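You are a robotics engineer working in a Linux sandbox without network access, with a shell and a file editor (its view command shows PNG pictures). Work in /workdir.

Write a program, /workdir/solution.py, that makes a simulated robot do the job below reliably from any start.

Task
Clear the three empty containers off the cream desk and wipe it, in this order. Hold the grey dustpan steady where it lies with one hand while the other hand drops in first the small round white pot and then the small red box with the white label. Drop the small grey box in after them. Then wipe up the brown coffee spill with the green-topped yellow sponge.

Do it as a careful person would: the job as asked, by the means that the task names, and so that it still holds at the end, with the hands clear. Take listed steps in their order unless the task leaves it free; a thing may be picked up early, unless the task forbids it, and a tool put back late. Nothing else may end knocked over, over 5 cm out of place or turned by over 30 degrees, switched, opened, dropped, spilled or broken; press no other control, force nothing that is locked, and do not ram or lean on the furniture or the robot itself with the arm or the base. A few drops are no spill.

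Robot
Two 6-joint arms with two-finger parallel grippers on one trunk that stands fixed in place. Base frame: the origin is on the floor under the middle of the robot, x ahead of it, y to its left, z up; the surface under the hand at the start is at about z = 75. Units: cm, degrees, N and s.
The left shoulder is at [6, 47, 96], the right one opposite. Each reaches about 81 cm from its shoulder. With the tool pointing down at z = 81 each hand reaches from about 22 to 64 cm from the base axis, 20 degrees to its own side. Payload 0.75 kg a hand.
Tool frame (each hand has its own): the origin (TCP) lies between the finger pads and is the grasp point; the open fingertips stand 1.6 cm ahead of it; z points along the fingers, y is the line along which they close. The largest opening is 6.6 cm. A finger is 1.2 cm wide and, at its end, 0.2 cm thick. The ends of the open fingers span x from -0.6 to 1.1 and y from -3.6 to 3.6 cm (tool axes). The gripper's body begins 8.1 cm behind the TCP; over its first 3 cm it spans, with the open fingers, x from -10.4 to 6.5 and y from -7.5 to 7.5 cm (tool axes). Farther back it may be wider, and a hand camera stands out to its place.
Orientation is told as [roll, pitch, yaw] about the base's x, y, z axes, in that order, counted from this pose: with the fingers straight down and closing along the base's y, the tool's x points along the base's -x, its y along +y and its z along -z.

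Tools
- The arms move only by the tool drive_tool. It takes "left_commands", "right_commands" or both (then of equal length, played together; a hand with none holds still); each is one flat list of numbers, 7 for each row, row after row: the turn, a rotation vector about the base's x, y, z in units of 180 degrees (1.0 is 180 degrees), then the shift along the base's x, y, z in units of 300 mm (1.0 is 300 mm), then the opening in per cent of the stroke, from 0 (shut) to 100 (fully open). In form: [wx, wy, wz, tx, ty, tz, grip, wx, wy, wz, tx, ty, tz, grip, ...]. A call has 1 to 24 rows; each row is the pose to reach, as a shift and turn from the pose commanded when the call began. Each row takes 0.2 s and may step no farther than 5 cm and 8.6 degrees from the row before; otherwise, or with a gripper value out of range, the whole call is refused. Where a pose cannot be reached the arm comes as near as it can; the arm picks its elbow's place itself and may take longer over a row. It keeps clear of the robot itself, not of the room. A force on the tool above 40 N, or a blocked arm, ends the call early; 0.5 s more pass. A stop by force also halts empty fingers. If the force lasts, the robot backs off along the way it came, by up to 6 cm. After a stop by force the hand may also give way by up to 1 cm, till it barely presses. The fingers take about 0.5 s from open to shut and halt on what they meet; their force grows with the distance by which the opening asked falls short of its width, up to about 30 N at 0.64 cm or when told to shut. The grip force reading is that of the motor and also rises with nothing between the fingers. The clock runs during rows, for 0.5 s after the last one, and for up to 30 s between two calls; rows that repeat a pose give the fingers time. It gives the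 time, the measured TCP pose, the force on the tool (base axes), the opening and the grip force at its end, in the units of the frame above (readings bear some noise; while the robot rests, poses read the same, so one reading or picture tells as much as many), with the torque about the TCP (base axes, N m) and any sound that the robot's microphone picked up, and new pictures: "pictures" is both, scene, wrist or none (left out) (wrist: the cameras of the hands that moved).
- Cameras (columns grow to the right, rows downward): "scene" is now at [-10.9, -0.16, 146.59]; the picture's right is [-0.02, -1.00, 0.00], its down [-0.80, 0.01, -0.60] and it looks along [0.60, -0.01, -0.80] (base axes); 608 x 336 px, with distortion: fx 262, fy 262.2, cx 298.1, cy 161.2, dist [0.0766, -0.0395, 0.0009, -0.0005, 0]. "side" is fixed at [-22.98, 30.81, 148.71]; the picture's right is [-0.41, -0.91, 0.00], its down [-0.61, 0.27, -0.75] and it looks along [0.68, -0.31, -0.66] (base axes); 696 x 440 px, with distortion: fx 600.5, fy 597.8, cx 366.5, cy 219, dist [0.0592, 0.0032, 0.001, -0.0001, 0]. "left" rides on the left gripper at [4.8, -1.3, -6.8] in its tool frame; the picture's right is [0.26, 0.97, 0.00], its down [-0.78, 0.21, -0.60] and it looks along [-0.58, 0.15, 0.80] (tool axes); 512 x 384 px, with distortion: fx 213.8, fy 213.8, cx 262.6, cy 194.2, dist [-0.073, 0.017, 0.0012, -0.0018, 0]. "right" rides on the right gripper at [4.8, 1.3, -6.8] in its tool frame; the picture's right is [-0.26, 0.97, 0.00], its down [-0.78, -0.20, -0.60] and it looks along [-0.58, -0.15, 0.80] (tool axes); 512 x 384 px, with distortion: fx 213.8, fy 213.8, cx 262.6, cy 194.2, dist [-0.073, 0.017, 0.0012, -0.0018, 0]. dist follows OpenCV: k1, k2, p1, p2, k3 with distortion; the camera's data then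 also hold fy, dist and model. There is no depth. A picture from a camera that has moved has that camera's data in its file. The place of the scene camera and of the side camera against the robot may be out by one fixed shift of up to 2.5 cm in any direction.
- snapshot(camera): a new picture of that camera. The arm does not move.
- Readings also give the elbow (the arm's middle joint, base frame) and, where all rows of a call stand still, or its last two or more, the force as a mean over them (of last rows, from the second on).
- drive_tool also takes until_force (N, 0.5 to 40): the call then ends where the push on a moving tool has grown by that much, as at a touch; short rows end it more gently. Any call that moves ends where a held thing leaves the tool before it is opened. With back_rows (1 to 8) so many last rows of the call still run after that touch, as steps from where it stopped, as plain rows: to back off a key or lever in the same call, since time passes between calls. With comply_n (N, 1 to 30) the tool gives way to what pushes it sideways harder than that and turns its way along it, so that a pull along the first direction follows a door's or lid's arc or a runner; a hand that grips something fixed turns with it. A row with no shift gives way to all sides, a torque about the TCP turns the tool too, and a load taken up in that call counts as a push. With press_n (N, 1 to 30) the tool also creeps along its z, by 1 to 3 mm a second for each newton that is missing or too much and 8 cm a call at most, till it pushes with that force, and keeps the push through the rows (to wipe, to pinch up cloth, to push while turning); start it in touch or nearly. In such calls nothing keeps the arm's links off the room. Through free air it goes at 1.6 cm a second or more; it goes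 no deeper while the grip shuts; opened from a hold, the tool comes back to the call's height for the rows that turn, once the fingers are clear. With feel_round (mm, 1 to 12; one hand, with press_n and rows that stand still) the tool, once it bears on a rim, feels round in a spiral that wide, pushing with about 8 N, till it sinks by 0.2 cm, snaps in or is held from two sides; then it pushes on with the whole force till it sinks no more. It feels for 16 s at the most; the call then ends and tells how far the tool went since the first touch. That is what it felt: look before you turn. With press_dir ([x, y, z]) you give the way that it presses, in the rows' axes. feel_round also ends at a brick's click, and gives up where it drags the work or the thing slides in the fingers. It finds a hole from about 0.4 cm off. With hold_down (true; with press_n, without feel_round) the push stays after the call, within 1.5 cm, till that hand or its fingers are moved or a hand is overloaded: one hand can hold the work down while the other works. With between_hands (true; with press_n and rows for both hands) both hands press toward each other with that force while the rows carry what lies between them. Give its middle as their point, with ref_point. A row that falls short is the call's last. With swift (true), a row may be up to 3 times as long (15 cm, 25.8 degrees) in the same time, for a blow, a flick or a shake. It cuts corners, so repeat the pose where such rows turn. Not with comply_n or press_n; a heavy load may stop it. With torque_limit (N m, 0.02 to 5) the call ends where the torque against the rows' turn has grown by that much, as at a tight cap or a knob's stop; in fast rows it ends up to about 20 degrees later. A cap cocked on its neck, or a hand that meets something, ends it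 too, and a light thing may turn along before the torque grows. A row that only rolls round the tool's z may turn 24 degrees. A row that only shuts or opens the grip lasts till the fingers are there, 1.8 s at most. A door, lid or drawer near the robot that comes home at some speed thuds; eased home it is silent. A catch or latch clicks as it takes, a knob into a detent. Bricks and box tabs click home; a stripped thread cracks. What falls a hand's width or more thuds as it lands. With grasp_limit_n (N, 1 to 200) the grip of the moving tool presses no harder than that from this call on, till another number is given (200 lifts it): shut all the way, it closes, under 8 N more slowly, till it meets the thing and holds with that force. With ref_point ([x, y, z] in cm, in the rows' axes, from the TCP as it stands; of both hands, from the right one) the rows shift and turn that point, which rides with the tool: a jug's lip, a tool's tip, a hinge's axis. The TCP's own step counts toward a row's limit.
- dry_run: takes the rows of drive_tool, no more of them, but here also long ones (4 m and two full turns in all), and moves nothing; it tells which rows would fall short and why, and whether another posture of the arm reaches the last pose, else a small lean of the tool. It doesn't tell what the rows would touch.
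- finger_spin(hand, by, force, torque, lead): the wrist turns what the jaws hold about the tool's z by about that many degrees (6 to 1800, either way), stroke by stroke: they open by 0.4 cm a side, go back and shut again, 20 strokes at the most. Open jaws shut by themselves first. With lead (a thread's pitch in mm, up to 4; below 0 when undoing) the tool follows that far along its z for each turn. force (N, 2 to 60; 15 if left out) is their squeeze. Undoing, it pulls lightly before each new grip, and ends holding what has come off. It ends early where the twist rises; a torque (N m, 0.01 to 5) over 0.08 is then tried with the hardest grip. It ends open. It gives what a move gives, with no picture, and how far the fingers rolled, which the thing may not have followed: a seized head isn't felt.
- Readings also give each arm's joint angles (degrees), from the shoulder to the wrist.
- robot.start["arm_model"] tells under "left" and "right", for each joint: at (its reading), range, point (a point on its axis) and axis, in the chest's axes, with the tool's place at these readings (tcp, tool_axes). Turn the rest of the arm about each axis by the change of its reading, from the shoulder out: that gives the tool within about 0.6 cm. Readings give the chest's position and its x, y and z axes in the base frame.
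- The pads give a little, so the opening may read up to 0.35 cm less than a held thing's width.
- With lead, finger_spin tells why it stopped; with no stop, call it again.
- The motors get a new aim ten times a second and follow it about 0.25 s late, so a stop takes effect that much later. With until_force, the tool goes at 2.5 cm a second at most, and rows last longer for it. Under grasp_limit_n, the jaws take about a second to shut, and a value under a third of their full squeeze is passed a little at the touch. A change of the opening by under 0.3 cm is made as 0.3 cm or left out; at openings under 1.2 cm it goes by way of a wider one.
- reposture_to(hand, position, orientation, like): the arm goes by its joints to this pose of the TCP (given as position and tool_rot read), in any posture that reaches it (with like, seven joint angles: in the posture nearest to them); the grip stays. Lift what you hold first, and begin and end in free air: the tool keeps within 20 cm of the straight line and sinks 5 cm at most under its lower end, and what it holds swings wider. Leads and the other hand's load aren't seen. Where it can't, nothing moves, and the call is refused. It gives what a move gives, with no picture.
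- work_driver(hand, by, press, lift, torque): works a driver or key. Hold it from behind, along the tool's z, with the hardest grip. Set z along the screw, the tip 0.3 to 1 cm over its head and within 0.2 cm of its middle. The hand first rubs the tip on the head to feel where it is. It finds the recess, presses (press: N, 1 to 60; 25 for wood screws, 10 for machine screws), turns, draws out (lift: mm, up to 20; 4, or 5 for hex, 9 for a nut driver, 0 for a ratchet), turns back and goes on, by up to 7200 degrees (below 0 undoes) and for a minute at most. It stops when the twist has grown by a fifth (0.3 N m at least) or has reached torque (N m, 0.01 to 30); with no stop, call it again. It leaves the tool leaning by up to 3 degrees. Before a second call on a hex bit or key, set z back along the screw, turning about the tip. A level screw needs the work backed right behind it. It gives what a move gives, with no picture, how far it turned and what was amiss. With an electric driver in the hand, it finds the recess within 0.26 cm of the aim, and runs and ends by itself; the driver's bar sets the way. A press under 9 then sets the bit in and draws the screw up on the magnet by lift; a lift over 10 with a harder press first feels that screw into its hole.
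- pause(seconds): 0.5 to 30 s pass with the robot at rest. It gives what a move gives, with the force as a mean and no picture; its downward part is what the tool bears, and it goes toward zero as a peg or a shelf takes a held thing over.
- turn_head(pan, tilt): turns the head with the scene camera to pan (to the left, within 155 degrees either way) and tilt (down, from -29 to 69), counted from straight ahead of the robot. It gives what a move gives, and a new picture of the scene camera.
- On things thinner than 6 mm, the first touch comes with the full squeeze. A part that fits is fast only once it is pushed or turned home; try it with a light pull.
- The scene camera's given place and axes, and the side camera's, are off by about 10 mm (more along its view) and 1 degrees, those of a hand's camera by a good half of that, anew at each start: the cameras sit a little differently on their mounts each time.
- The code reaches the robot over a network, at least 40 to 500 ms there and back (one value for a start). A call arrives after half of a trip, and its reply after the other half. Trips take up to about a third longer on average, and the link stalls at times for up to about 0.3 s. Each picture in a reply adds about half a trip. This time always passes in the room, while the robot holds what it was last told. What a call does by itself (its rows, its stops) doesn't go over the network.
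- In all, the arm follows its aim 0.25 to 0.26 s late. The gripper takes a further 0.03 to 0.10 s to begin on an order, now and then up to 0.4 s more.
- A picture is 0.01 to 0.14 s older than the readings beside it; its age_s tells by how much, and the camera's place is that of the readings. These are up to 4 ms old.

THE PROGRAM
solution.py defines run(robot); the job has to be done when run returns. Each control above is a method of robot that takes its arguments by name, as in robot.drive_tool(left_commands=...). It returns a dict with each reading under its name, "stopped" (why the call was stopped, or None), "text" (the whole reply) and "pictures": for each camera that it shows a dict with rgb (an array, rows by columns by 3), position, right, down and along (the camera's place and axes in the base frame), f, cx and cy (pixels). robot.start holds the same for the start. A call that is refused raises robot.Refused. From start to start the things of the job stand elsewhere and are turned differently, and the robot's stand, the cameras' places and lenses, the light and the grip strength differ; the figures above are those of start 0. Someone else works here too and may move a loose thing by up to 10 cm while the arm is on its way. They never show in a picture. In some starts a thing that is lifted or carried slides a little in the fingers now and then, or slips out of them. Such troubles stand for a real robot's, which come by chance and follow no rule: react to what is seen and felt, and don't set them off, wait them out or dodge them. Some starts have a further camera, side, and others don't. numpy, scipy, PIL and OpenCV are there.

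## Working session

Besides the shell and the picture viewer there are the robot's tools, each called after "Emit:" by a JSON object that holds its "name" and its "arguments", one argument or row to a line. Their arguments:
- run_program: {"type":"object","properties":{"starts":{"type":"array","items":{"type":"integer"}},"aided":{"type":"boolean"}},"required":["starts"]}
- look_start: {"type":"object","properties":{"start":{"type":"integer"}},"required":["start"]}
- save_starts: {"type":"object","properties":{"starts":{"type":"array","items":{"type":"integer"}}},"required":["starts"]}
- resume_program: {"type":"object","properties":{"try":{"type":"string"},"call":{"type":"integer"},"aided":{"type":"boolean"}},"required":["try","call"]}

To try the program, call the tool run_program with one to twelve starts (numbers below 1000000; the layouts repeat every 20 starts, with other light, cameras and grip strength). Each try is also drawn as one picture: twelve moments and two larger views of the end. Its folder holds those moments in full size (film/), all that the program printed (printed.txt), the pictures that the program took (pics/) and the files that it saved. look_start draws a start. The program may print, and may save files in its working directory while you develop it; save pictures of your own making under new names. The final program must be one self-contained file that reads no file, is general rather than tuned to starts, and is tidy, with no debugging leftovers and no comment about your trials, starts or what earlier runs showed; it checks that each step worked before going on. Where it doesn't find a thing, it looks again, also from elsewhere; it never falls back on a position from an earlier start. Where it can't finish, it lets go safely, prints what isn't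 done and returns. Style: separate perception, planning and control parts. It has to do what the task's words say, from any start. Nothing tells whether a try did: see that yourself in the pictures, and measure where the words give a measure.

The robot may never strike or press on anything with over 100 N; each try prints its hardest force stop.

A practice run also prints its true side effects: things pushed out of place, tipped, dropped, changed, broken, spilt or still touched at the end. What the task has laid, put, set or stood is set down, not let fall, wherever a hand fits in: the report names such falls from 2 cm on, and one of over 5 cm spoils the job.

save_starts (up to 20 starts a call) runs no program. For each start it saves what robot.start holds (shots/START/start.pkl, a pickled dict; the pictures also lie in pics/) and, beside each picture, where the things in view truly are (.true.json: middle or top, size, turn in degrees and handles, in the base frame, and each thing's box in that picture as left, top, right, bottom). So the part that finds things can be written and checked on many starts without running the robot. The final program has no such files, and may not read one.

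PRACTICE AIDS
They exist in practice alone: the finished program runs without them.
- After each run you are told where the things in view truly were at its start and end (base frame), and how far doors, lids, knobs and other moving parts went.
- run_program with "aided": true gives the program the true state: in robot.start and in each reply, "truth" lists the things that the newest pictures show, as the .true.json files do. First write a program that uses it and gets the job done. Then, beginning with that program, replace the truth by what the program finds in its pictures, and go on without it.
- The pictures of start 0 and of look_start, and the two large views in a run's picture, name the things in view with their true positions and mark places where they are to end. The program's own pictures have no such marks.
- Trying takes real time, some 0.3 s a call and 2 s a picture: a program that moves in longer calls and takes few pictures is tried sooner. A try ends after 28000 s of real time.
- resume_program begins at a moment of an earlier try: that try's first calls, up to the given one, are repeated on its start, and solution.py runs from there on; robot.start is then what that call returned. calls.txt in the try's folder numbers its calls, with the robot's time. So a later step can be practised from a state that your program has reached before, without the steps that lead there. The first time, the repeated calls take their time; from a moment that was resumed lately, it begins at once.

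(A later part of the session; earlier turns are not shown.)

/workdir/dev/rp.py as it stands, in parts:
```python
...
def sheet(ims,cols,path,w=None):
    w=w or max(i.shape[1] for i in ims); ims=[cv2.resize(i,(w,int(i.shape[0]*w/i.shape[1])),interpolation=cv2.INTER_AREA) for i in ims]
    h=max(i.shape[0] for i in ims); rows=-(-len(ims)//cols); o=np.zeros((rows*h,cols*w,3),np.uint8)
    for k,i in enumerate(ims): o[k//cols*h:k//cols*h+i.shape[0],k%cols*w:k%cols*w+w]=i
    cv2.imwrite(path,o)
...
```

Emit:
{"name": "run_program", "arguments": {
  "starts": [204,207,209,210,211,212,213,214,217,218,219]
}}

```text
start 204: the program ran to its end; ended at 248 s after 154 calls; force stops 0; side effects: none; picture: runs/026_start204/film.png
truly, at the start (base frame, cm): dustpan middle [34.8, -13.9, 78.2], turned -11.0 degrees; tablet pot middle [47.7, 8.1, 77.5], turned -10.0 degrees; spare parts box middle [37.9, 8.4, 75.9], turned 4.0 degrees; washer box middle [58.9, 1.9, 76.0], turned 18.0 degrees; sponge middle [43.8, 20.6, 76.6]; alcohol spray bottle trigger middle [34.7, 30.5, 94.5], turned to -0.0 degrees (shut 0.0, open 20.0); degasser power switch middle [30.0, 44.9, 104.9], turned to -7.0 degrees (shut -7.0, open 7.0); short stack detector power switch middle [30.0, 44.0, 91.8], turned to -7.0 degrees (shut -7.0, open 7.0); alcohol spray bottle middle [35.2, 33.5, 87.0], turned 80.0 degrees; short stack detector zero key middle [30.3, 48.0, 93.6], slid to -0.0 (shut 0.0, open 0.3); short stack detector lamp key middle [30.3, 48.0, 91.4], slid to -0.0 (shut 0.0, open 0.3); short stack pump power switch middle [30.0, 44.0, 78.2], turned to -7.0 degrees (shut -7.0, open 7.0); spare leak tray middle [54.1, 53.0, 110.9], turned -129.0 degrees;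 printer paper tray middle [70.3, 11.5, 117.4], slid to 0.0 (shut 0.0, open 17.0); short stack pump test key middle [30.3, 48.0, 80.0], slid to -0.0 (shut 0.0, open 0.3); short stack pump run key middle [30.3, 48.0, 77.8], slid to -0.0 (shut 0.0, open 0.3)
truly, at the end (base frame, cm): dustpan middle [34.7, -14.1, 78.2], turned -10.0 degrees; tablet pot middle [40.4, -6.0, 77.9], turned -51.0 degrees; spare parts box middle [44.7, -10.8, 76.3], turned -71.0 degrees; washer box middle [40.7, -19.2, 76.4], turned 88.0 degrees; sponge middle [43.6, 19.8, 76.6]; alcohol spray bottle trigger middle [34.7, 30.5, 94.5], turned to -0.0 degrees (shut 0.0, open 20.0); short stack detector power switch middle [30.0, 44.0, 91.8], turned to -7.0 degrees (shut -7.0, open 7.0); alcohol spray bottle middle [35.2, 33.5, 87.0], turned 80.0 degrees; short stack detector door middle [31.1, 63.3, 95.1], turned to 0.0 degrees (shut 0.0, open 115.0); computer power key middle [45.9, -49.5, 85.0], slid to -0.0 (shut 0.0, open 0.3); spare leak tray middle [54.1, 53.0, 110.9], turned -129.0 degrees
truly, parts that move: alcohol spray bottle trigger turns from 0 (shut) to 20 (open) degrees: -0 at the start, -0 to -0 on the way, -0 at the end; degasser power switch turns from -7 (shut) to 7 (open) degrees: -7 at the start, -7 to -7 on the way, -7 at the end; short stack detector power switch turns from -7 (shut) to 7 (open) degrees: -7 at the start, -7 to -7 on the way, -7 at the end; short stack detector zero key slides from 0 (shut) to 3 (open) mm: -0 at the start, -0 to -0 on the way, -0 at the end; short stack detector lamp key slides from 0 (shut) to 3 (open) mm: -0 at the start, -0 to -0 on the way, -0 at the end; short stack pump power switch turns from -7 (shut) to 7 (open) degrees: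 -7 at the start, -7 to -7 on the way, -7 at the end; printer paper tray slides from 0 (shut) to 170 (open) mm: 0 at the start, 0 to 0 on the way, 0 at the end; short stack pump test key slides from 0 (shut) to 3 (open) mm: -0 at the start, -0 to -0 on the way, -0 at the end
Done.

start 207: the program ran to its end; ended at 275 s after 153 calls; force stops 1, the hardest at 40 N; side effects: none; picture: runs/026_start207/film.png
truly, at the start (base frame, cm): dustpan middle [39.8, -16.0, 78.2], turned -8.0 degrees; tablet pot middle [45.6, 7.5, 77.5], turned 93.0 degrees; spare parts box middle [34.1, 3.6, 75.9], turned -112.0 degrees; washer box middle [51.9, 6.0, 76.0], turned 171.0 degrees; sponge middle [49.9, 21.1, 76.6]; alcohol spray bottle trigger middle [34.7, 30.5, 94.5], turned to -0.0 degrees (shut 0.0, open 20.0); alcohol spray bottle middle [35.2, 33.5, 87.0], turned 80.0 degrees; degasser power switch middle [30.0, 44.9, 104.9], turned to -7.0 degrees (shut -7.0, open 7.0); short stack detector power switch middle [30.0, 44.0, 91.8], turned to -7.0 degrees (shut -7.0, open 7.0); short stack detector zero key middle [30.3, 48.0, 93.6], slid to -0.0 (shut 0.0, open 0.3); printer power switch middle [61.1, -0.5, 119.8], turned to 7.0 degrees (shut -7.0, open 7.0); short stack pump power switch middle [30.0, 44.0, 78.2], turned to -7.0 degrees (shut -7.0, open 7.0); short stack pump test key middle [30.3, 48.0, 80.0], slid to -0.0 (shut 0.0, open 0.3); printer paper tray middle [70.3, 11.5, 117.4], slid to 0.0 (shut 0.0, open 17.0); short stack pump run key middle [30.3, 48.0, 77.8], slid to -0.0 (shut 0.0, open 0.3); spare parts box middle [70.0, -9.5, 118.5], turned -90.0 degrees
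truly, at the end (base frame, cm): dustpan middle [39.7, -16.2, 78.2], turned -7.0 degrees; tablet pot middle [48.5, -8.4, 77.9], turned 45.0 degrees; spare parts box middle [42.5, -10.6, 76.3], turned -40.0 degrees; washer box middle [47.9, -18.0, 76.4], turned 149.0 degrees; sponge middle [50.5, 20.6, 76.6]; alcohol spray bottle trigger middle [34.7, 30.5, 94.5], turned to -0.0 degrees (shut 0.0, open 20.0); short stack detector power switch middle [30.0, 44.0, 91.8], turned to -7.0 degrees (shut -7.0, open 7.0); alcohol spray bottle middle [35.2, 33.5, 87.0], turned 80.0 degrees; computer power key middle [45.9, -49.5, 85.0], slid to -0.0 (shut 0.0, open 0.3); short stack detector door middle [31.1, 63.3, 95.1], turned to 0.0 degrees (shut 0.0, open 115.0); spare leak tray middle [54.1, 53.0, 110.9], turned -129.0 degrees
truly, parts that move: alcohol spray bottle trigger turns from 0 (shut) to 20 (open) degrees: -0 at the start, -0 to -0 on the way, -0 at the end; degasser power switch turns from -7 (shut) to 7 (open) degrees: -7 at the start, -7 to -7 on the way, -7 at the end; short stack detector power switch turns from -7 (shut) to 7 (open) degrees: -7 at the start, -7 to -7 on the way, -7 at the end; short stack detector zero key slides from 0 (shut) to 3 (open) mm: -0 at the start, -0 to -0 on the way, -0 at the end; printer power switch turns from -7 (shut) to 7 (open) degrees: 7 at the start, 7 to 7 on the way, 7 at the end; short stack pump power switch turns from -7 (shut) to 7 (open) degrees: -7 at the start, -7 to -7 on the way, -7 at the end; short stack pump test key slides from 0 (shut) to 3 (open) mm: -0 at the start, -0 to -0 on the way, -0 at the end; printer paper tray slides from 0 (shut) to 170 (open) mm: 0 at the start, 0 to 0 on the way, 0 at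 the end
Done.

start 209: the program ran to its end; ended at 221 s after 149 calls; force stops 0; side effects: none; picture: runs/026_start209/film.png
truly, at the start (base frame, cm): dustpan middle [37.8, -14.3, 78.2], turned -161.0 degrees; tablet pot middle [37.3, 9.0, 77.5], turned 169.0 degrees; spare parts box middle [24.4, 8.6, 75.9], turned -157.0 degrees; washer box middle [58.8, 9.9, 76.0], turned 147.0 degrees; sponge middle [48.8, 16.2, 76.6]; alcohol spray bottle trigger middle [34.7, 30.5, 94.5], turned to -0.0 degrees (shut 0.0, open 20.0); degasser power switch middle [30.0, 44.9, 104.9], turned to -7.0 degrees (shut -7.0, open 7.0); alcohol spray bottle middle [35.2, 33.5, 87.0], turned 80.0 degrees; short stack detector power switch middle [30.0, 44.0, 91.8], turned to -7.0 degrees (shut -7.0, open 7.0); printer power switch middle [61.1, -0.5, 119.8], turned to 7.0 degrees (shut -7.0, open 7.0); short stack detector zero key middle [30.3, 48.0, 93.6], slid to -0.0 (shut 0.0, open 0.3); short stack detector lamp key middle [30.3, 48.0, 91.4], slid to -0.0 (shut 0.0, open 0.3); short stack pump power switch middle [30.0, 44.0, 78.2], turned to -7.0 degrees (shut -7.0, open 7.0); spare parts box middle [70.0, -9.5, 118.5], turned -90.0 degrees; short stack pump test key middle [30.3, 48.0, 80.0], slid to -0.0 (shut 0.0, open 0.3)
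truly, at the end (base frame, cm): dustpan middle [37.5, -14.1, 78.2], turned -162.0 degrees; tablet pot middle [31.6, -7.3, 77.9], turned 110.0 degrees; spare parts box middle [29.4, -12.9, 76.3], turned -92.0 degrees; washer box middle [33.8, -19.8, 76.4], turned 125.0 degrees; sponge middle [49.4, 15.5, 76.6]; alcohol spray bottle trigger middle [34.7, 30.5, 94.5], turned to -0.0 degrees (shut 0.0, open 20.0); short stack detector power switch middle [30.0, 44.0, 91.8], turned to -7.0 degrees (shut -7.0, open 7.0); alcohol spray bottle middle [35.2, 33.5, 87.0], turned 80.0 degrees; short stack detector door middle [31.1, 63.3, 95.1], turned to 0.0 degrees (shut 0.0, open 115.0); computer power key middle [45.9, -49.5, 85.0], slid to -0.0 (shut 0.0, open 0.3); spare leak tray middle [54.1, 53.0, 110.9], turned -129.0 degrees; interface board case middle [46.0, 67.5, 108.5], turned -86.0 degrees
truly, parts that move: alcohol spray bottle trigger turns from 0 (shut) to 20 (open) degrees: -0 at the start, -0 to -0 on the way, -0 at the end; degasser power switch turns from -7 (shut) to 7 (open) degrees: -7 at the start, -7 to -7 on the way, -7 at the end; short stack detector power switch turns from -7 (shut) to 7 (open) degrees: -7 at the start, -7 to -7 on the way, -7 at the end; printer power switch turns from -7 (shut) to 7 (open) degrees: 7 at the start, 7 to 7 on the way, 7 at the end; short stack detector zero key slides from 0 (shut) to 3 (open) mm: -0 at the start, -0 to -0 on the way, -0 at the end; short stack detector lamp key slides from 0 (shut) to 3 (open) mm: -0 at the start, -0 to -0 on the way, -0 at the end; short stack pump power switch turns from -7 (shut) to 7 (open) degrees: -7 at the start, -7 to -7 on the way, -7 at the end; short stack pump test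 key slides from 0 (shut) to 3 (open) mm: -0 at the start, -0 to -0 on the way, -0 at the end
Done.

start 210: the program ran to its end; ended at 254 s after 153 calls; force stops 0; side effects: none; picture: runs/026_start210/film.png
truly, at the start (base frame, cm): dustpan middle [37.0, -22.1, 78.2], turned -10.0 degrees; tablet pot middle [53.0, 6.1, 77.5], turned -151.0 degrees; spare parts box middle [35.9, 2.5, 75.9], turned 4.0 degrees; washer box middle [44.8, 5.0, 76.0], turned 122.0 degrees; sponge middle [56.3, 15.8, 76.6]; alcohol spray bottle trigger middle [39.7, 30.5, 94.5], turned to -0.0 degrees (shut 0.0, open 20.0); degasser power switch middle [35.0, 44.9, 104.9], turned to -7.0 degrees (shut -7.0, open 7.0); alcohol spray bottle middle [40.2, 33.5, 87.0], turned 80.0 degrees; short stack detector power switch middle [35.0, 44.0, 91.8], turned to -7.0 degrees (shut -7.0, open 7.0); printer power switch middle [66.1, -0.5, 119.8], turned to 7.0 degrees (shut -7.0, open 7.0); short stack detector zero key middle [35.3, 48.0, 93.6], slid to -0.0 (shut 0.0, open 0.3); short stack detector lamp key middle [35.3, 48.0, 91.4], slid to -0.0 (shut 0.0, open 0.3); spare parts box middle [75.0, -9.5, 118.5], turned -90.0 degrees
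truly, at the end (base frame, cm): dustpan middle [37.0, -22.7, 78.2], turned -9.0 degrees; tablet pot middle [43.2, -14.8, 77.9], turned -116.0 degrees; spare parts box middle [40.3, -22.7, 76.3], turned 11.0 degrees; washer box middle [41.8, -28.8, 76.4], turned 73.0 degrees; sponge middle [57.1, 15.5, 76.6]; degasser power switch middle [35.0, 44.9, 104.9], turned to -7.0 degrees (shut -7.0, open 7.0); alcohol spray bottle trigger middle [39.7, 30.5, 94.5], turned to -0.0 degrees (shut 0.0, open 20.0); short stack detector power switch middle [35.0, 44.0, 91.8], turned to -7.0 degrees (shut -7.0, open 7.0); alcohol spray bottle middle [40.2, 33.5, 87.0], turned 80.0 degrees; short stack detector door middle [36.0, 63.3, 95.1], turned to 0.0 degrees (shut 0.0, open 115.0)
truly, parts that move: alcohol spray bottle trigger turns from 0 (shut) to 20 (open) degrees: -0 at the start, -0 to -0 on the way, -0 at the end; degasser power switch turns from -7 (shut) to 7 (open) degrees: -7 at the start, -7 to -7 on the way, -7 at the end; short stack detector power switch turns from -7 (shut) to 7 (open) degrees: -7 at the start, -7 to -7 on the way, -7 at the end; printer power switch turns from -7 (shut) to 7 (open) degrees: 7 at the start, 7 to 7 on the way, 7 at the end; short stack detector zero key slides from 0 (shut) to 3 (open) mm: -0 at the start, -0 to -0 on the way, -0 at the end; short stack detector lamp key slides from 0 (shut) to 3 (open) mm: -0 at the start, -0 to -0 on the way, -0 at the end; short stack detector door turns from 0 (shut) to 115 (open) degrees: 0 at the start, 0 to 0 on the way, 0 at the end; short stack pump test key slides from 0 (shut) to 3 (open) mm: -0 at the start, -0 to -0 on the way, -0 at the end
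Done.

start 211: the program ran to its end; ended at 245 s after 151 calls; force stops 0; side effects: none; picture: runs/026_start211/film.png
truly, at the start (base frame, cm): dustpan middle [44.2, -14.3, 78.2], turned 169.0 degrees; tablet pot middle [45.7, 8.4, 77.5], turned -32.0 degrees; spare parts box middle [38.3, 10.7, 75.9], turned -128.0 degrees; washer box middle [62.4, 24.0, 76.0], turned 105.0 degrees; sponge middle [52.5, 25.5, 76.6]; alcohol spray bottle trigger middle [39.7, 35.5, 94.5], turned to -0.0 degrees (shut 0.0, open 20.0); alcohol spray bottle middle [40.2, 38.5, 87.0], turned 80.0 degrees; short stack detector power switch middle [35.0, 49.0, 91.8], turned to -7.0 degrees (shut -7.0, open 7.0); degasser power switch middle [35.0, 49.9, 104.9], turned to -7.0 degrees (shut -7.0, open 7.0); short stack detector zero key middle [35.3, 53.0, 93.6], slid to -0.0 (shut 0.0, open 0.3); short stack detector lamp key middle [35.3, 53.0, 91.4], slid to -0.0 (shut 0.0, open 0.3); short stack pump power switch middle [35.0, 49.0, 78.2], turned to -7.0 degrees (shut -7.0, open 7.0); short stack pump test key middle [35.3, 53.0, 80.0], slid to -0.0 (shut 0.0, open 0.3); printer power switch middle [66.1, 4.5, 119.8], turned to 7.0 degrees (shut -7.0, open 7.0); short stack pump run key middle [35.3, 53.0, 77.8], slid to -0.0 (shut 0.0, open 0.3); desk drawer middle [45.3, 0.5, 61.0], slid to 0.0 (shut 0.0, open 30.0)
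truly, at the end (base frame, cm): dustpan middle [44.3, -14.2, 78.2], turned 169.0 degrees; tablet pot middle [38.4, -5.6, 77.9], turned -69.0 degrees; spare parts box middle [36.5, -16.4, 76.3], turned -44.0 degrees; washer box middle [41.0, -9.9, 76.4], turned 40.0 degrees; sponge middle [53.4, 25.7, 76.6]; alcohol spray bottle trigger middle [39.7, 35.5, 94.5], turned to -0.0 degrees (shut 0.0, open 20.0); alcohol spray bottle middle [40.2, 38.5, 87.0], turned 80.0 degrees; short stack detector door middle [36.0, 68.3, 95.1], turned to 0.0 degrees (shut 0.0, open 115.0)
truly, parts that move: alcohol spray bottle trigger turns from 0 (shut) to 20 (open) degrees: -0 at the start, -0 to -0 on the way, -0 at the end; short stack detector power switch turns from -7 (shut) to 7 (open) degrees: -7 at the start, -7 to -7 on the way, -7 at the end; degasser power switch turns from -7 (shut) to 7 (open) degrees: -7 at the start, -7 to -7 on the way, -7 at the end; short stack detector zero key slides from 0 (shut) to 3 (open) mm: -0 at the start, -0 to -0 on the way, -0 at the end; short stack detector lamp key slides from 0 (shut) to 3 (open) mm: -0 at the start, -0 to -0 on the way, -0 at the end; short stack pump power switch turns from -7 (shut) to 7 (open) degrees: -7 at the start, -7 to -7 on the way, -7 at the end; short stack pump test key slides from 0 (shut) to 3 (open) mm: -0 at the start, -0 to -0 on the way, -0 at the end; printer power switch turns from -7 (shut) to 7 (open) degrees: 7 at the start, 7 to 7 on the way, 7 at the end
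Done.

start 212: the program ran to its end; ended at 231 s after 154 calls; force stops 0; side effects: none; picture: runs/026_start212/film.png
truly, at the start (base frame, cm): dustpan middle [41.0, -15.6, 78.2], turned 179.0 degrees; tablet pot middle [52.8, 0.8, 77.5], turned 170.0 degrees; spare parts box middle [43.7, 6.8, 75.9], turned -93.0 degrees; washer box middle [64.1, 12.1, 76.0], turned 19.0 degrees; sponge middle [52.8, 19.9, 76.6]; alcohol spray bottle trigger middle [39.7, 30.5, 94.5], turned to -0.0 degrees (shut 0.0, open 20.0); degasser power switch middle [35.0, 44.9, 104.9], turned to -7.0 degrees (shut -7.0, open 7.0); alcohol spray bottle middle [40.2, 33.5, 87.0], turned 80.0 degrees; short stack detector power switch middle [35.0, 44.0, 91.8], turned to -7.0 degrees (shut -7.0, open 7.0); short stack detector zero key middle [35.3, 48.0, 93.6], slid to -0.0 (shut 0.0, open 0.3); short stack detector lamp key middle [35.3, 48.0, 91.4], slid to -0.0 (shut 0.0, open 0.3); short stack pump power switch middle [35.0, 44.0, 78.2], turned to -7.0 degrees (shut -7.0, open 7.0); printer power switch middle [66.1, -0.5, 119.8], turned to 7.0 degrees (shut -7.0, open 7.0); short stack pump test key middle [35.3, 48.0, 80.0], slid to -0.0 (shut 0.0, open 0.3); short stack pump run key middle [35.3, 48.0, 77.8], slid to -0.0 (shut 0.0, open 0.3); spare leak tray middle [59.1, 53.0, 110.9], turned -129.0 degrees
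truly, at the end (base frame, cm): dustpan middle [40.8, -15.2, 78.2], turned 178.0 degrees; tablet pot middle [37.9, -7.8, 77.9], turned 141.0 degrees; spare parts box middle [32.3, -9.3, 76.3], turned -44.0 degrees; washer box middle [34.6, -17.0, 76.4], turned -77.0 degrees; sponge middle [53.7, 20.6, 76.6]; alcohol spray bottle trigger middle [39.7, 30.5, 94.5], turned to -0.0 degrees (shut 0.0, open 20.0); short stack detector power switch middle [35.0, 44.0, 91.8], turned to -7.0 degrees (shut -7.0, open 7.0); alcohol spray bottle middle [40.2, 33.5, 87.0], turned 80.0 degrees; short stack detector door middle [36.1, 63.3, 95.1], turned to 0.0 degrees (shut 0.0, open 115.0); computer power key middle [50.9, -49.5, 85.0], slid to -0.0 (shut 0.0, open 0.3); short stack pump power switch middle [35.0, 44.0, 78.2], turned to -7.0 degrees (shut -7.0, open 7.0)
truly, parts that move: alcohol spray bottle trigger turns from 0 (shut) to 20 (open) degrees: -0 at the start, -0 to -0 on the way, -0 at the end; degasser power switch turns from -7 (shut) to 7 (open) degrees: -7 at the start, -7 to -7 on the way, -7 at the end; short stack detector power switch turns from -7 (shut) to 7 (open) degrees: -7 at the start, -7 to -7 on the way, -7 at the end; short stack detector zero key slides from 0 (shut) to 3 (open) mm: -0 at the start, -0 to -0 on the way, -0 at the end; short stack detector lamp key slides from 0 (shut) to 3 (open) mm: -0 at the start, -0 to -0 on the way, -0 at the end; short stack pump power switch turns from -7 (shut) to 7 (open) degrees: -7 at the start, -7 to -7 on the way, -7 at the end; printer power switch turns from -7 (shut) to 7 (open) degrees: 7 at the start, 7 to 7 on the way, 7 at the end; short stack pump test key slides from 0 (shut) to 3 (open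) mm: -0 at the start, -0 to -0 on the way, -0 at the end
Done.

start 213: the program ran to its end; ended at 248 s after 154 calls; force stops 0; side effects: none; picture: runs/026_start213/film.png
truly, at the start (base frame, cm): dustpan middle [34.3, -16.9, 78.2], turned -27.0 degrees; tablet pot middle [50.4, 7.4, 77.5], turned 109.0 degrees; spare parts box middle [32.4, 7.2, 75.9], turned 47.0 degrees; washer box middle [57.4, 10.1, 76.0], turned 111.0 degrees; sponge middle [45.1, 16.0, 76.6]; alcohol spray bottle trigger middle [34.7, 30.5, 94.5], turned to -0.0 degrees (shut 0.0, open 20.0); alcohol spray bottle middle [35.2, 33.5, 87.0], turned 80.0 degrees; short stack detector power switch middle [30.0, 44.0, 91.8], turned to -7.0 degrees (shut -7.0, open 7.0); degasser power switch middle [30.0, 44.9, 104.9], turned to -7.0 degrees (shut -7.0, open 7.0); short stack detector zero key middle [30.3, 48.0, 93.6], slid to -0.0 (shut 0.0, open 0.3); short stack detector lamp key middle [30.3, 48.0, 91.4], slid to -0.0 (shut 0.0, open 0.3); printer power switch middle [61.1, -0.5, 119.8], turned to 7.0 degrees (shut -7.0, open 7.0); short stack pump power switch middle [30.0, 44.0, 78.2], turned to -7.0 degrees (shut -7.0, open 7.0); short stack pump test key middle [30.3, 48.0, 80.0], slid to -0.0 (shut 0.0, open 0.3); printer paper tray middle [70.3, 11.5, 117.4], slid to 0.0 (shut 0.0, open 17.0); short stack pump run key middle [30.3, 48.0, 77.8], slid to -0.0 (shut 0.0, open 0.3)
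truly, at the end (base frame, cm): dustpan middle [34.3, -16.9, 78.2], turned -26.0 degrees; tablet pot middle [38.7, -11.3, 77.8], turned 69.0 degrees; spare parts box middle [43.5, -15.2, 76.3], turned 130.0 degrees; washer box middle [37.0, -17.1, 76.4], turned 14.0 degrees; sponge middle [45.7, 15.6, 76.6]; alcohol spray bottle trigger middle [34.7, 30.5, 94.5], turned to -0.0 degrees (shut 0.0, open 20.0); short stack detector power switch middle [30.0, 44.0, 91.8], turned to -7.0 degrees (shut -7.0, open 7.0); short stack detector zero key middle [30.3, 48.0, 93.6], slid to -0.0 (shut 0.0, open 0.3); short stack detector lamp key middle [30.3, 48.0, 91.4], slid to -0.0 (shut 0.0, open 0.3); alcohol spray bottle middle [35.2, 33.5, 87.0], turned 80.0 degrees; short stack detector door middle [31.1, 63.3, 95.1], turned to 0.0 degrees (shut 0.0, open 115.0); computer power key middle [45.9, -49.5, 85.0], slid to -0.0 (shut 0.0, open 0.3); spare leak tray middle [54.1, 53.0, 110.9], turned -129.0 degrees; interface board case middle [46.0, 67.5, 108.5], turned -86.0 degrees
truly, parts that move: alcohol spray bottle trigger turns from 0 (shut) to 20 (open) degrees: -0 at the start, -0 to -0 on the way, -0 at the end; short stack detector power switch turns from -7 (shut) to 7 (open) degrees: -7 at the start, -7 to -7 on the way, -7 at the end; degasser power switch turns from -7 (shut) to 7 (open) degrees: -7 at the start, -7 to -7 on the way, -7 at the end; short stack detector zero key slides from 0 (shut) to 3 (open) mm: -0 at the start, -0 to -0 on the way, -0 at the end; short stack detector lamp key slides from 0 (shut) to 3 (open) mm: -0 at the start, -0 to -0 on the way, -0 at the end; printer power switch turns from -7 (shut) to 7 (open) degrees: 7 at the start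, 7 to 7 on the way, 7 at the end; short stack pump power switch turns from -7 (shut) to 7 (open) degrees: -7 at the start, -7 to -7 on the way, -7 at the end; short stack pump test key slides from 0 (shut) to 3 (open) mm: -0 at the start, -0 to -0 on the way, -0 at the end
Done.

start 214: the program ran to its end; ended at 217 s after 151 calls; force stops 0; side effects: none; picture: runs/026_start214/film.png
truly, at the start (base frame, cm): dustpan middle [37.0, -21.0, 78.2], turned 9.0 degrees; tablet pot middle [48.2, 5.8, 77.5], turned -146.0 degrees; spare parts box middle [36.8, 0.2, 75.9], turned -84.0 degrees; washer box middle [63.3, 17.7, 76.0], turned 50.0 degrees; sponge middle [49.6, 16.5, 76.6]; alcohol spray bottle trigger middle [39.7, 30.5, 94.5], turned to -0.0 degrees (shut 0.0, open 20.0); alcohol spray bottle middle [40.2, 33.5, 87.0], turned 80.0 degrees; short stack detector power switch middle [35.0, 44.0, 91.8], turned to -7.0 degrees (shut -7.0, open 7.0); degasser power switch middle [35.0, 44.9, 104.9], turned to -7.0 degrees (shut -7.0, open 7.0); short stack detector zero key middle [35.3, 48.0, 93.6], slid to -0.0 (shut 0.0, open 0.3); short stack detector lamp key middle [35.3, 48.0, 91.4], slid to -0.0 (shut 0.0, open 0.3); short stack pump power switch middle [35.0, 44.0, 78.2], turned to -7.0 degrees (shut -7.0, open 7.0); printer power switch middle [66.1, -0.5, 119.8], turned to 7.0 degrees (shut -7.0, open 7.0); short stack pump test key middle [35.3, 48.0, 80.0], slid to -0.0 (shut 0.0, open 0.3); short stack pump run key middle [35.3, 48.0, 77.8], slid to -0.0 (shut 0.0, open 0.3); desk drawer middle [45.3, -4.5, 61.0], slid to 0.0 (shut 0.0, open 30.0)
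truly, at the end (base frame, cm): dustpan middle [36.9, -20.6, 78.2], turned 12.0 degrees; tablet pot middle [36.4, -12.4, 77.8], turned -161.0 degrees; spare parts box middle [46.2, -8.9, 77.2], turned -86.0 degrees; washer box middle [41.5, -15.9, 76.4], turned 16.0 degrees; sponge middle [50.2, 16.1, 76.6]; degasser power switch middle [35.0, 44.9, 104.9], turned to -7.0 degrees (shut -7.0, open 7.0); alcohol spray bottle trigger middle [39.7, 30.5, 94.5], turned to -0.0 degrees (shut 0.0, open 20.0); short stack detector power switch middle [35.0, 44.0, 91.8], turned to -7.0 degrees (shut -7.0, open 7.0); alcohol spray bottle middle [40.2, 33.5, 87.0], turned 80.0 degrees; short stack detector door middle [36.1, 63.3, 95.1], turned to 0.0 degrees (shut 0.0, open 115.0); short stack pump power switch middle [35.0, 44.0, 78.2], turned to -7.0 degrees (shut -7.0, open 7.0)
truly, parts that move: alcohol spray bottle trigger turns from 0 (shut) to 20 (open) degrees: -0 at the start, -0 to -0 on the way, -0 at the end; short stack detector power switch turns from -7 (shut) to 7 (open) degrees: -7 at the start, -7 to -7 on the way, -7 at the end; degasser power switch turns from -7 (shut) to 7 (open) degrees: -7 at the start, -7 to -7 on the way, -7 at the end; short stack detector zero key slides from 0 (shut) to 3 (open) mm: -0 at the start, -0 to -0 on the way, -0 at the end; short stack detector lamp key slides from 0 (shut) to 3 (open) mm: -0 at the start, -0 to -0 on the way, -0 at the end; short stack pump power switch turns from -7 (shut) to 7 (open) degrees: -7 at the start, -7 to -7 on the way, -7 at the end; printer power switch turns from -7 (shut) to 7 (open) degrees: 7 at the start, 7 to 7 on the way, 7 at the end; short stack pump test key slides from 0 (shut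) to 3 (open) mm: -0 at the start, -0 to -0 on the way, -0 at the end
Done.

start 217: the program ran to its end; ended at 300 s after 178 calls; force stops 0; side effects: none; picture: runs/026_start217/film.png
truly, at the start (base frame, cm): dustpan middle [41.5, -17.0, 78.2], turned -155.0 degrees; tablet pot middle [45.6, 7.7, 77.5], turned -80.0 degrees; spare parts box middle [31.1, 7.1, 75.9], turned -56.0 degrees; washer box middle [62.5, 7.0, 76.0], turned -17.0 degrees; sponge middle [49.1, 19.7, 76.6]; alcohol spray bottle trigger middle [39.7, 30.5, 94.5], turned to -0.0 degrees (shut 0.0, open 20.0); degasser power switch middle [35.0, 44.9, 104.9], turned to -7.0 degrees (shut -7.0, open 7.0); alcohol spray bottle middle [40.2, 33.5, 87.0], turned 80.0 degrees; short stack detector power switch middle [35.0, 44.0, 91.8], turned to -7.0 degrees (shut -7.0, open 7.0); short stack detector zero key middle [35.3, 48.0, 93.6], slid to -0.0 (shut 0.0, open 0.3); short stack detector lamp key middle [35.3, 48.0, 91.4], slid to -0.0 (shut 0.0, open 0.3); printer power switch middle [66.1, -0.5, 119.8], turned to 7.0 degrees (shut -7.0, open 7.0); short stack pump power switch middle [35.0, 44.0, 78.2], turned to -7.0 degrees (shut -7.0, open 7.0); short stack pump test key middle [35.3, 48.0, 80.0], slid to -0.0 (shut 0.0, open 0.3); desk drawer middle [45.3, -4.5, 61.0], slid to 0.0 (shut 0.0, open 30.0); short stack pump run key middle [35.3, 48.0, 77.8], slid to -0.0 (shut 0.0, open 0.3)
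truly, at the end (base frame, cm): dustpan middle [41.3, -16.6, 78.2], turned -157.0 degrees; tablet pot middle [37.3, -11.1, 77.9], turned -123.0 degrees; spare parts box middle [26.9, -12.7, 77.2], turned -58.0 degrees; washer box middle [32.2, -18.8, 76.4], turned -45.0 degrees; sponge middle [49.5, 20.4, 76.6]; degasser power switch middle [35.0, 44.9, 104.9], turned to -7.0 degrees (shut -7.0, open 7.0); alcohol spray bottle trigger middle [39.7, 30.5, 94.5], turned to -0.0 degrees (shut 0.0, open 20.0); short stack detector power switch middle [35.0, 44.0, 91.8], turned to -7.0 degrees (shut -7.0, open 7.0); alcohol spray bottle middle [40.2, 33.5, 87.0], turned 80.0 degrees; short stack detector door middle [36.1, 63.3, 95.1], turned to 0.0 degrees (shut 0.0, open 115.0)
truly, parts that move: alcohol spray bottle trigger turns from 0 (shut) to 20 (open) degrees: -0 at the start, -0 to -0 on the way, -0 at the end; degasser power switch turns from -7 (shut) to 7 (open) degrees: -7 at the start, -7 to -7 on the way, -7 at the end; short stack detector power switch turns from -7 (shut) to 7 (open) degrees: -7 at the start, -7 to -7 on the way, -7 at the end; short stack detector zero key slides from 0 (shut) to 3 (open) mm: -0 at the start, -0 to -0 on the way, -0 at the end; short stack detector lamp key slides from 0 (shut) to 3 (open) mm: -0 at the start, -0 to -0 on the way, -0 at the end; printer power switch turns from -7 (shut) to 7 (open) degrees: 7 at the start, 7 to 7 on the way, 7 at the end; short stack pump power switch turns from -7 (shut) to 7 (open) degrees: -7 at the start, -7 to -7 on the way, -7 at the end; short stack pump test key slides from 0 (shut) to 3 (open) mm: -0 at the start, -0 to -0 on the way, -0 at the end
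Setback: the white pot is not held.
Done.

start 218: the program ran to its end; ended at 242 s after 150 calls; force stops 0; side effects: none; picture: runs/026_start218/film.png
truly, at the start (base frame, cm): dustpan middle [37.0, -7.3, 78.2], turned 5.0 degrees; tablet pot middle [52.5, 15.4, 77.5], turned -28.0 degrees; spare parts box middle [37.1, 14.6, 75.9], turned -15.0 degrees; washer box middle [61.3, 17.7, 76.0], turned -66.0 degrees; sponge middle [46.7, 28.0, 76.6]; alcohol spray bottle trigger middle [39.7, 40.5, 94.5], turned to -0.0 degrees (shut 0.0, open 20.0); alcohol spray bottle middle [40.2, 43.5, 87.0], turned 80.0 degrees; short stack detector power switch middle [35.0, 54.0, 91.8], turned to -7.0 degrees (shut -7.0, open 7.0); short stack detector zero key middle [35.3, 58.0, 93.6], slid to -0.0 (shut 0.0, open 0.3); short stack detector lamp key middle [35.3, 58.0, 91.4], slid to -0.0 (shut 0.0, open 0.3); printer power switch middle [66.1, 9.5, 119.8], turned to 7.0 degrees (shut -7.0, open 7.0); short stack pump power switch middle [35.0, 54.0, 78.2], turned to -7.0 degrees (shut -7.0, open 7.0); short stack pump test key middle [35.3, 58.0, 80.0], slid to -0.0 (shut 0.0, open 0.3); short stack pump run key middle [35.3, 58.0, 77.8], slid to -0.0 (shut 0.0, open 0.3); printer paper tray middle [75.3, 21.5, 117.4], slid to 0.0 (shut 0.0, open 17.0)
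truly, at the end (base frame, cm): dustpan middle [37.0, -7.1, 78.2], turned 5.0 degrees; tablet pot middle [39.4, 0.8, 77.9], turned -78.0 degrees; spare parts box middle [44.7, -2.6, 76.3], turned -55.0 degrees; washer box middle [39.9, -9.0, 76.4], turned -141.0 degrees; sponge middle [47.6, 28.6, 76.6]; alcohol spray bottle trigger middle [39.7, 40.5, 94.5], turned to -0.0 degrees (shut 0.0, open 20.0); short stack detector power switch middle [35.0, 54.0, 91.8], turned to -7.0 degrees (shut -7.0, open 7.0); computer power key middle [50.9, -39.5, 85.0], slid to -0.0 (shut 0.0, open 0.3); alcohol spray bottle middle [40.2, 43.5, 87.0], turned 80.0 degrees
truly, parts that move: alcohol spray bottle trigger turns from 0 (shut) to 20 (open) degrees: -0 at the start, -0 to -0 on the way, -0 at the end; short stack detector power switch turns from -7 (shut) to 7 (open) degrees: -7 at the start, -7 to -7 on the way, -7 at the end; short stack detector zero key slides from 0 (shut) to 3 (open) mm: -0 at the start, -0 to -0 on the way, -0 at the end; short stack detector lamp key slides from 0 (shut) to 3 (open) mm: -0 at the start, -0 to -0 on the way, -0 at the end; printer power switch turns from -7 (shut) to 7 (open) degrees: 7 at the start, 7 to 7 on the way, 7 at the end; short stack pump power switch turns from -7 (shut) to 7 (open) degrees: -7 at the start, -7 to -7 on the way, -7 at the end; short stack pump test key slides from 0 (shut) to 3 (open) mm: -0 at the start, -0 to -0 on the way, -0 at the end; short stack pump run key slides from 0 (shut) to 3 (open) mm: -0 at the start, -0 to -0 on the way, -0 at the end
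Done.

start 219: the program ran to its end; ended at 286 s after 151 calls; force stops 0; side effects: none; picture: runs/026_start219/film.png
truly, at the start (base frame, cm): dustpan middle [37.4, -20.0, 78.2], turned -8.0 degrees; tablet pot middle [42.8, 2.7, 77.5], turned 33.0 degrees; spare parts box middle [29.7, 5.5, 75.9], turned 22.0 degrees; washer box middle [58.4, -0.2, 76.0], turned 46.0 degrees; sponge middle [55.6, 18.4, 76.6]; alcohol spray bottle trigger middle [39.7, 30.5, 94.5], turned to -0.0 degrees (shut 0.0, open 20.0); degasser power switch middle [35.0, 44.9, 104.9], turned to -7.0 degrees (shut -7.0, open 7.0); alcohol spray bottle middle [40.2, 33.5, 87.0], turned 80.0 degrees; short stack detector power switch middle [35.0, 44.0, 91.8], turned to -7.0 degrees (shut -7.0, open 7.0); printer power switch middle [66.1, -0.5, 119.8], turned to 7.0 degrees (shut -7.0, open 7.0); short stack detector zero key middle [35.3, 48.0, 93.6], slid to -0.0 (shut 0.0, open 0.3); short stack detector lamp key middle [35.3, 48.0, 91.4], slid to -0.0 (shut 0.0, open 0.3); short stack pump power switch middle [35.0, 44.0, 78.2], turned to -7.0 degrees (shut -7.0, open 7.0)
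truly, at the end (base frame, cm): dustpan middle [37.5, -20.0, 78.2], turned -8.0 degrees; tablet pot middle [44.6, -13.5, 77.9], turned 22.0 degrees; spare parts box middle [43.3, -27.1, 76.3], turned 30.0 degrees; washer box middle [43.9, -20.7, 76.4], turned 87.0 degrees; sponge middle [56.5, 17.8, 76.6]; degasser power switch middle [35.0, 44.9, 104.9], turned to -7.0 degrees (shut -7.0, open 7.0); alcohol spray bottle trigger middle [39.7, 30.5, 94.5], turned to -0.0 degrees (shut 0.0, open 20.0); short stack detector power switch middle [35.0, 44.0, 91.8], turned to -7.0 degrees (shut -7.0, open 7.0); short stack detector zero key middle [35.3, 48.0, 93.6], slid to -0.0 (shut 0.0, open 0.3); short stack detector lamp key middle [35.3, 48.0, 91.4], slid to -0.0 (shut 0.0, open 0.3); alcohol spray bottle middle [40.2, 33.5, 87.0], turned 80.0 degrees; short stack detector door middle [36.1, 63.3, 95.1], turned to 0.0 degrees (shut 0.0, open 115.0); computer power key middle [50.9, -49.5, 85.0], slid to -0.0 (shut 0.0, open 0.3); short stack pump power switch middle [35.0, 44.0, 78.2], turned to -7.0 degrees (shut -7.0, open 7.0)
truly, parts that move: alcohol spray bottle trigger turns from 0 (shut) to 20 (open) degrees: -0 at the start, -0 to -0 on the way, -0 at the end; degasser power switch turns from -7 (shut) to 7 (open) degrees: -7 at the start, -7 to -7 on the way, -7 at the end; short stack detector power switch turns from -7 (shut) to 7 (open) degrees: -7 at the start, -7 to -7 on the way, -7 at the end; printer power switch turns from -7 (shut) to 7 (open) degrees: 7 at the start, 7 to 7 on the way, 7 at the end; short stack detector zero key slides from 0 (shut) to 3 (open) mm: -0 at the start, -0 to -0 on the way, -0 at the end; short stack detector lamp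 key slides from 0 (shut) to 3 (open) mm: -0 at the start, -0 to -0 on the way, -0 at the end; short stack pump power switch turns from -7 (shut) to 7 (open) degrees: -7 at the start, -7 to -7 on the way, -7 at the end; short stack detector door turns from 0 (shut) to 115 (open) degrees: 0 at the start, 0 to 0 on the way, 0 at the end
Done.
```

```bash
cd /workdir; export OMP_NUM_THREADS=1 OPENBLAS_NUM_THREADS=1; python dev/resid.py 26 | tr '\n' ';'; python - <<'E'
import cv2,glob,numpy as np,os,sys
sys.path.insert(0,'/workdir/dev'); from rp import sheet
ims=[]
for d in sorted(glob.glob('/workdir/runs/026_*')):
    fs=sorted(glob.glob(d+'/pics/*scene.png'))
    im=cv2.resize(cv2.imread(fs[-1])[115:235,205:425],None,fx=2.2,fy=2.2,interpolation=cv2.INTER_CUBIC); cv2.putText(im,os.path.basename(d),(2,14),0,.5,(0,255,255),1); ims.append(im)
sheet(ims,3,'/workdir/view/a.png')
E
ls runs/026_start214/pics/*.png runs/026_start217/pics/*.png | xargs -n1 basename | tr '\n' ' '
```

```text
026_start204 0.0% peak 0.03;026_start207 0.0% peak 0.03;026_start209 0.0% peak 0.02;026_start210 0.0% peak 0.02;026_start211 0.0% peak 0.05;026_start212 0.0% peak 0.01;026_start213 0.0% peak 0.02;026_start214 0.0% peak 0.01;026_start217 0.0% peak 0.02;026_start218 0.0% peak 0.03;026_start219 0.0% peak 0.03;000_left.png 000_right.png 000_scene.png 000_side.png 006_scene.png 008_left.png 011_left.png 013_left.png 016_left.png 020_right.png 023_right.png 025_right.png 028_right.png 030_scene.png 031_scene.png 034_right.png 035_scene.png 040_right.png 041_scene.png 051_left.png 056_left.png 076_left.png 077_scene.png 079_left.png 085_left.png 104_left.png 110_scene.png 112_left.png 118_left.png 127_scene.png 137_left.png 139_left.png 140_scene.png 142_left.png 147_left.png 175_scene.png 176_scene.png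 000_left.png 000_right.png 000_scene.png 000_side.png 006_scene.png 008_left.png 011_left.png 013_left.png 016_left.png 020_right.png 023_right.png 025_right.png 028_right.png 031_scene.png 032_scene.png 035_right.png 036_scene.png 041_right.png 042_scene.png 051_left.png 057_left.png 069_scene.png 070_scene.png 072_scene.png 074_left.png 077_left.png 079_left.png 082_left.png 087_left.png 107_left.png 108_scene.png 110_left.png 116_left.png 136_left.png 142_scene.png 144_left.png 149_left.png 159_scene.png 168_left.png 169_scene.png 172_left.png 178_left.png 205_scene.png 206_scene.png 
```

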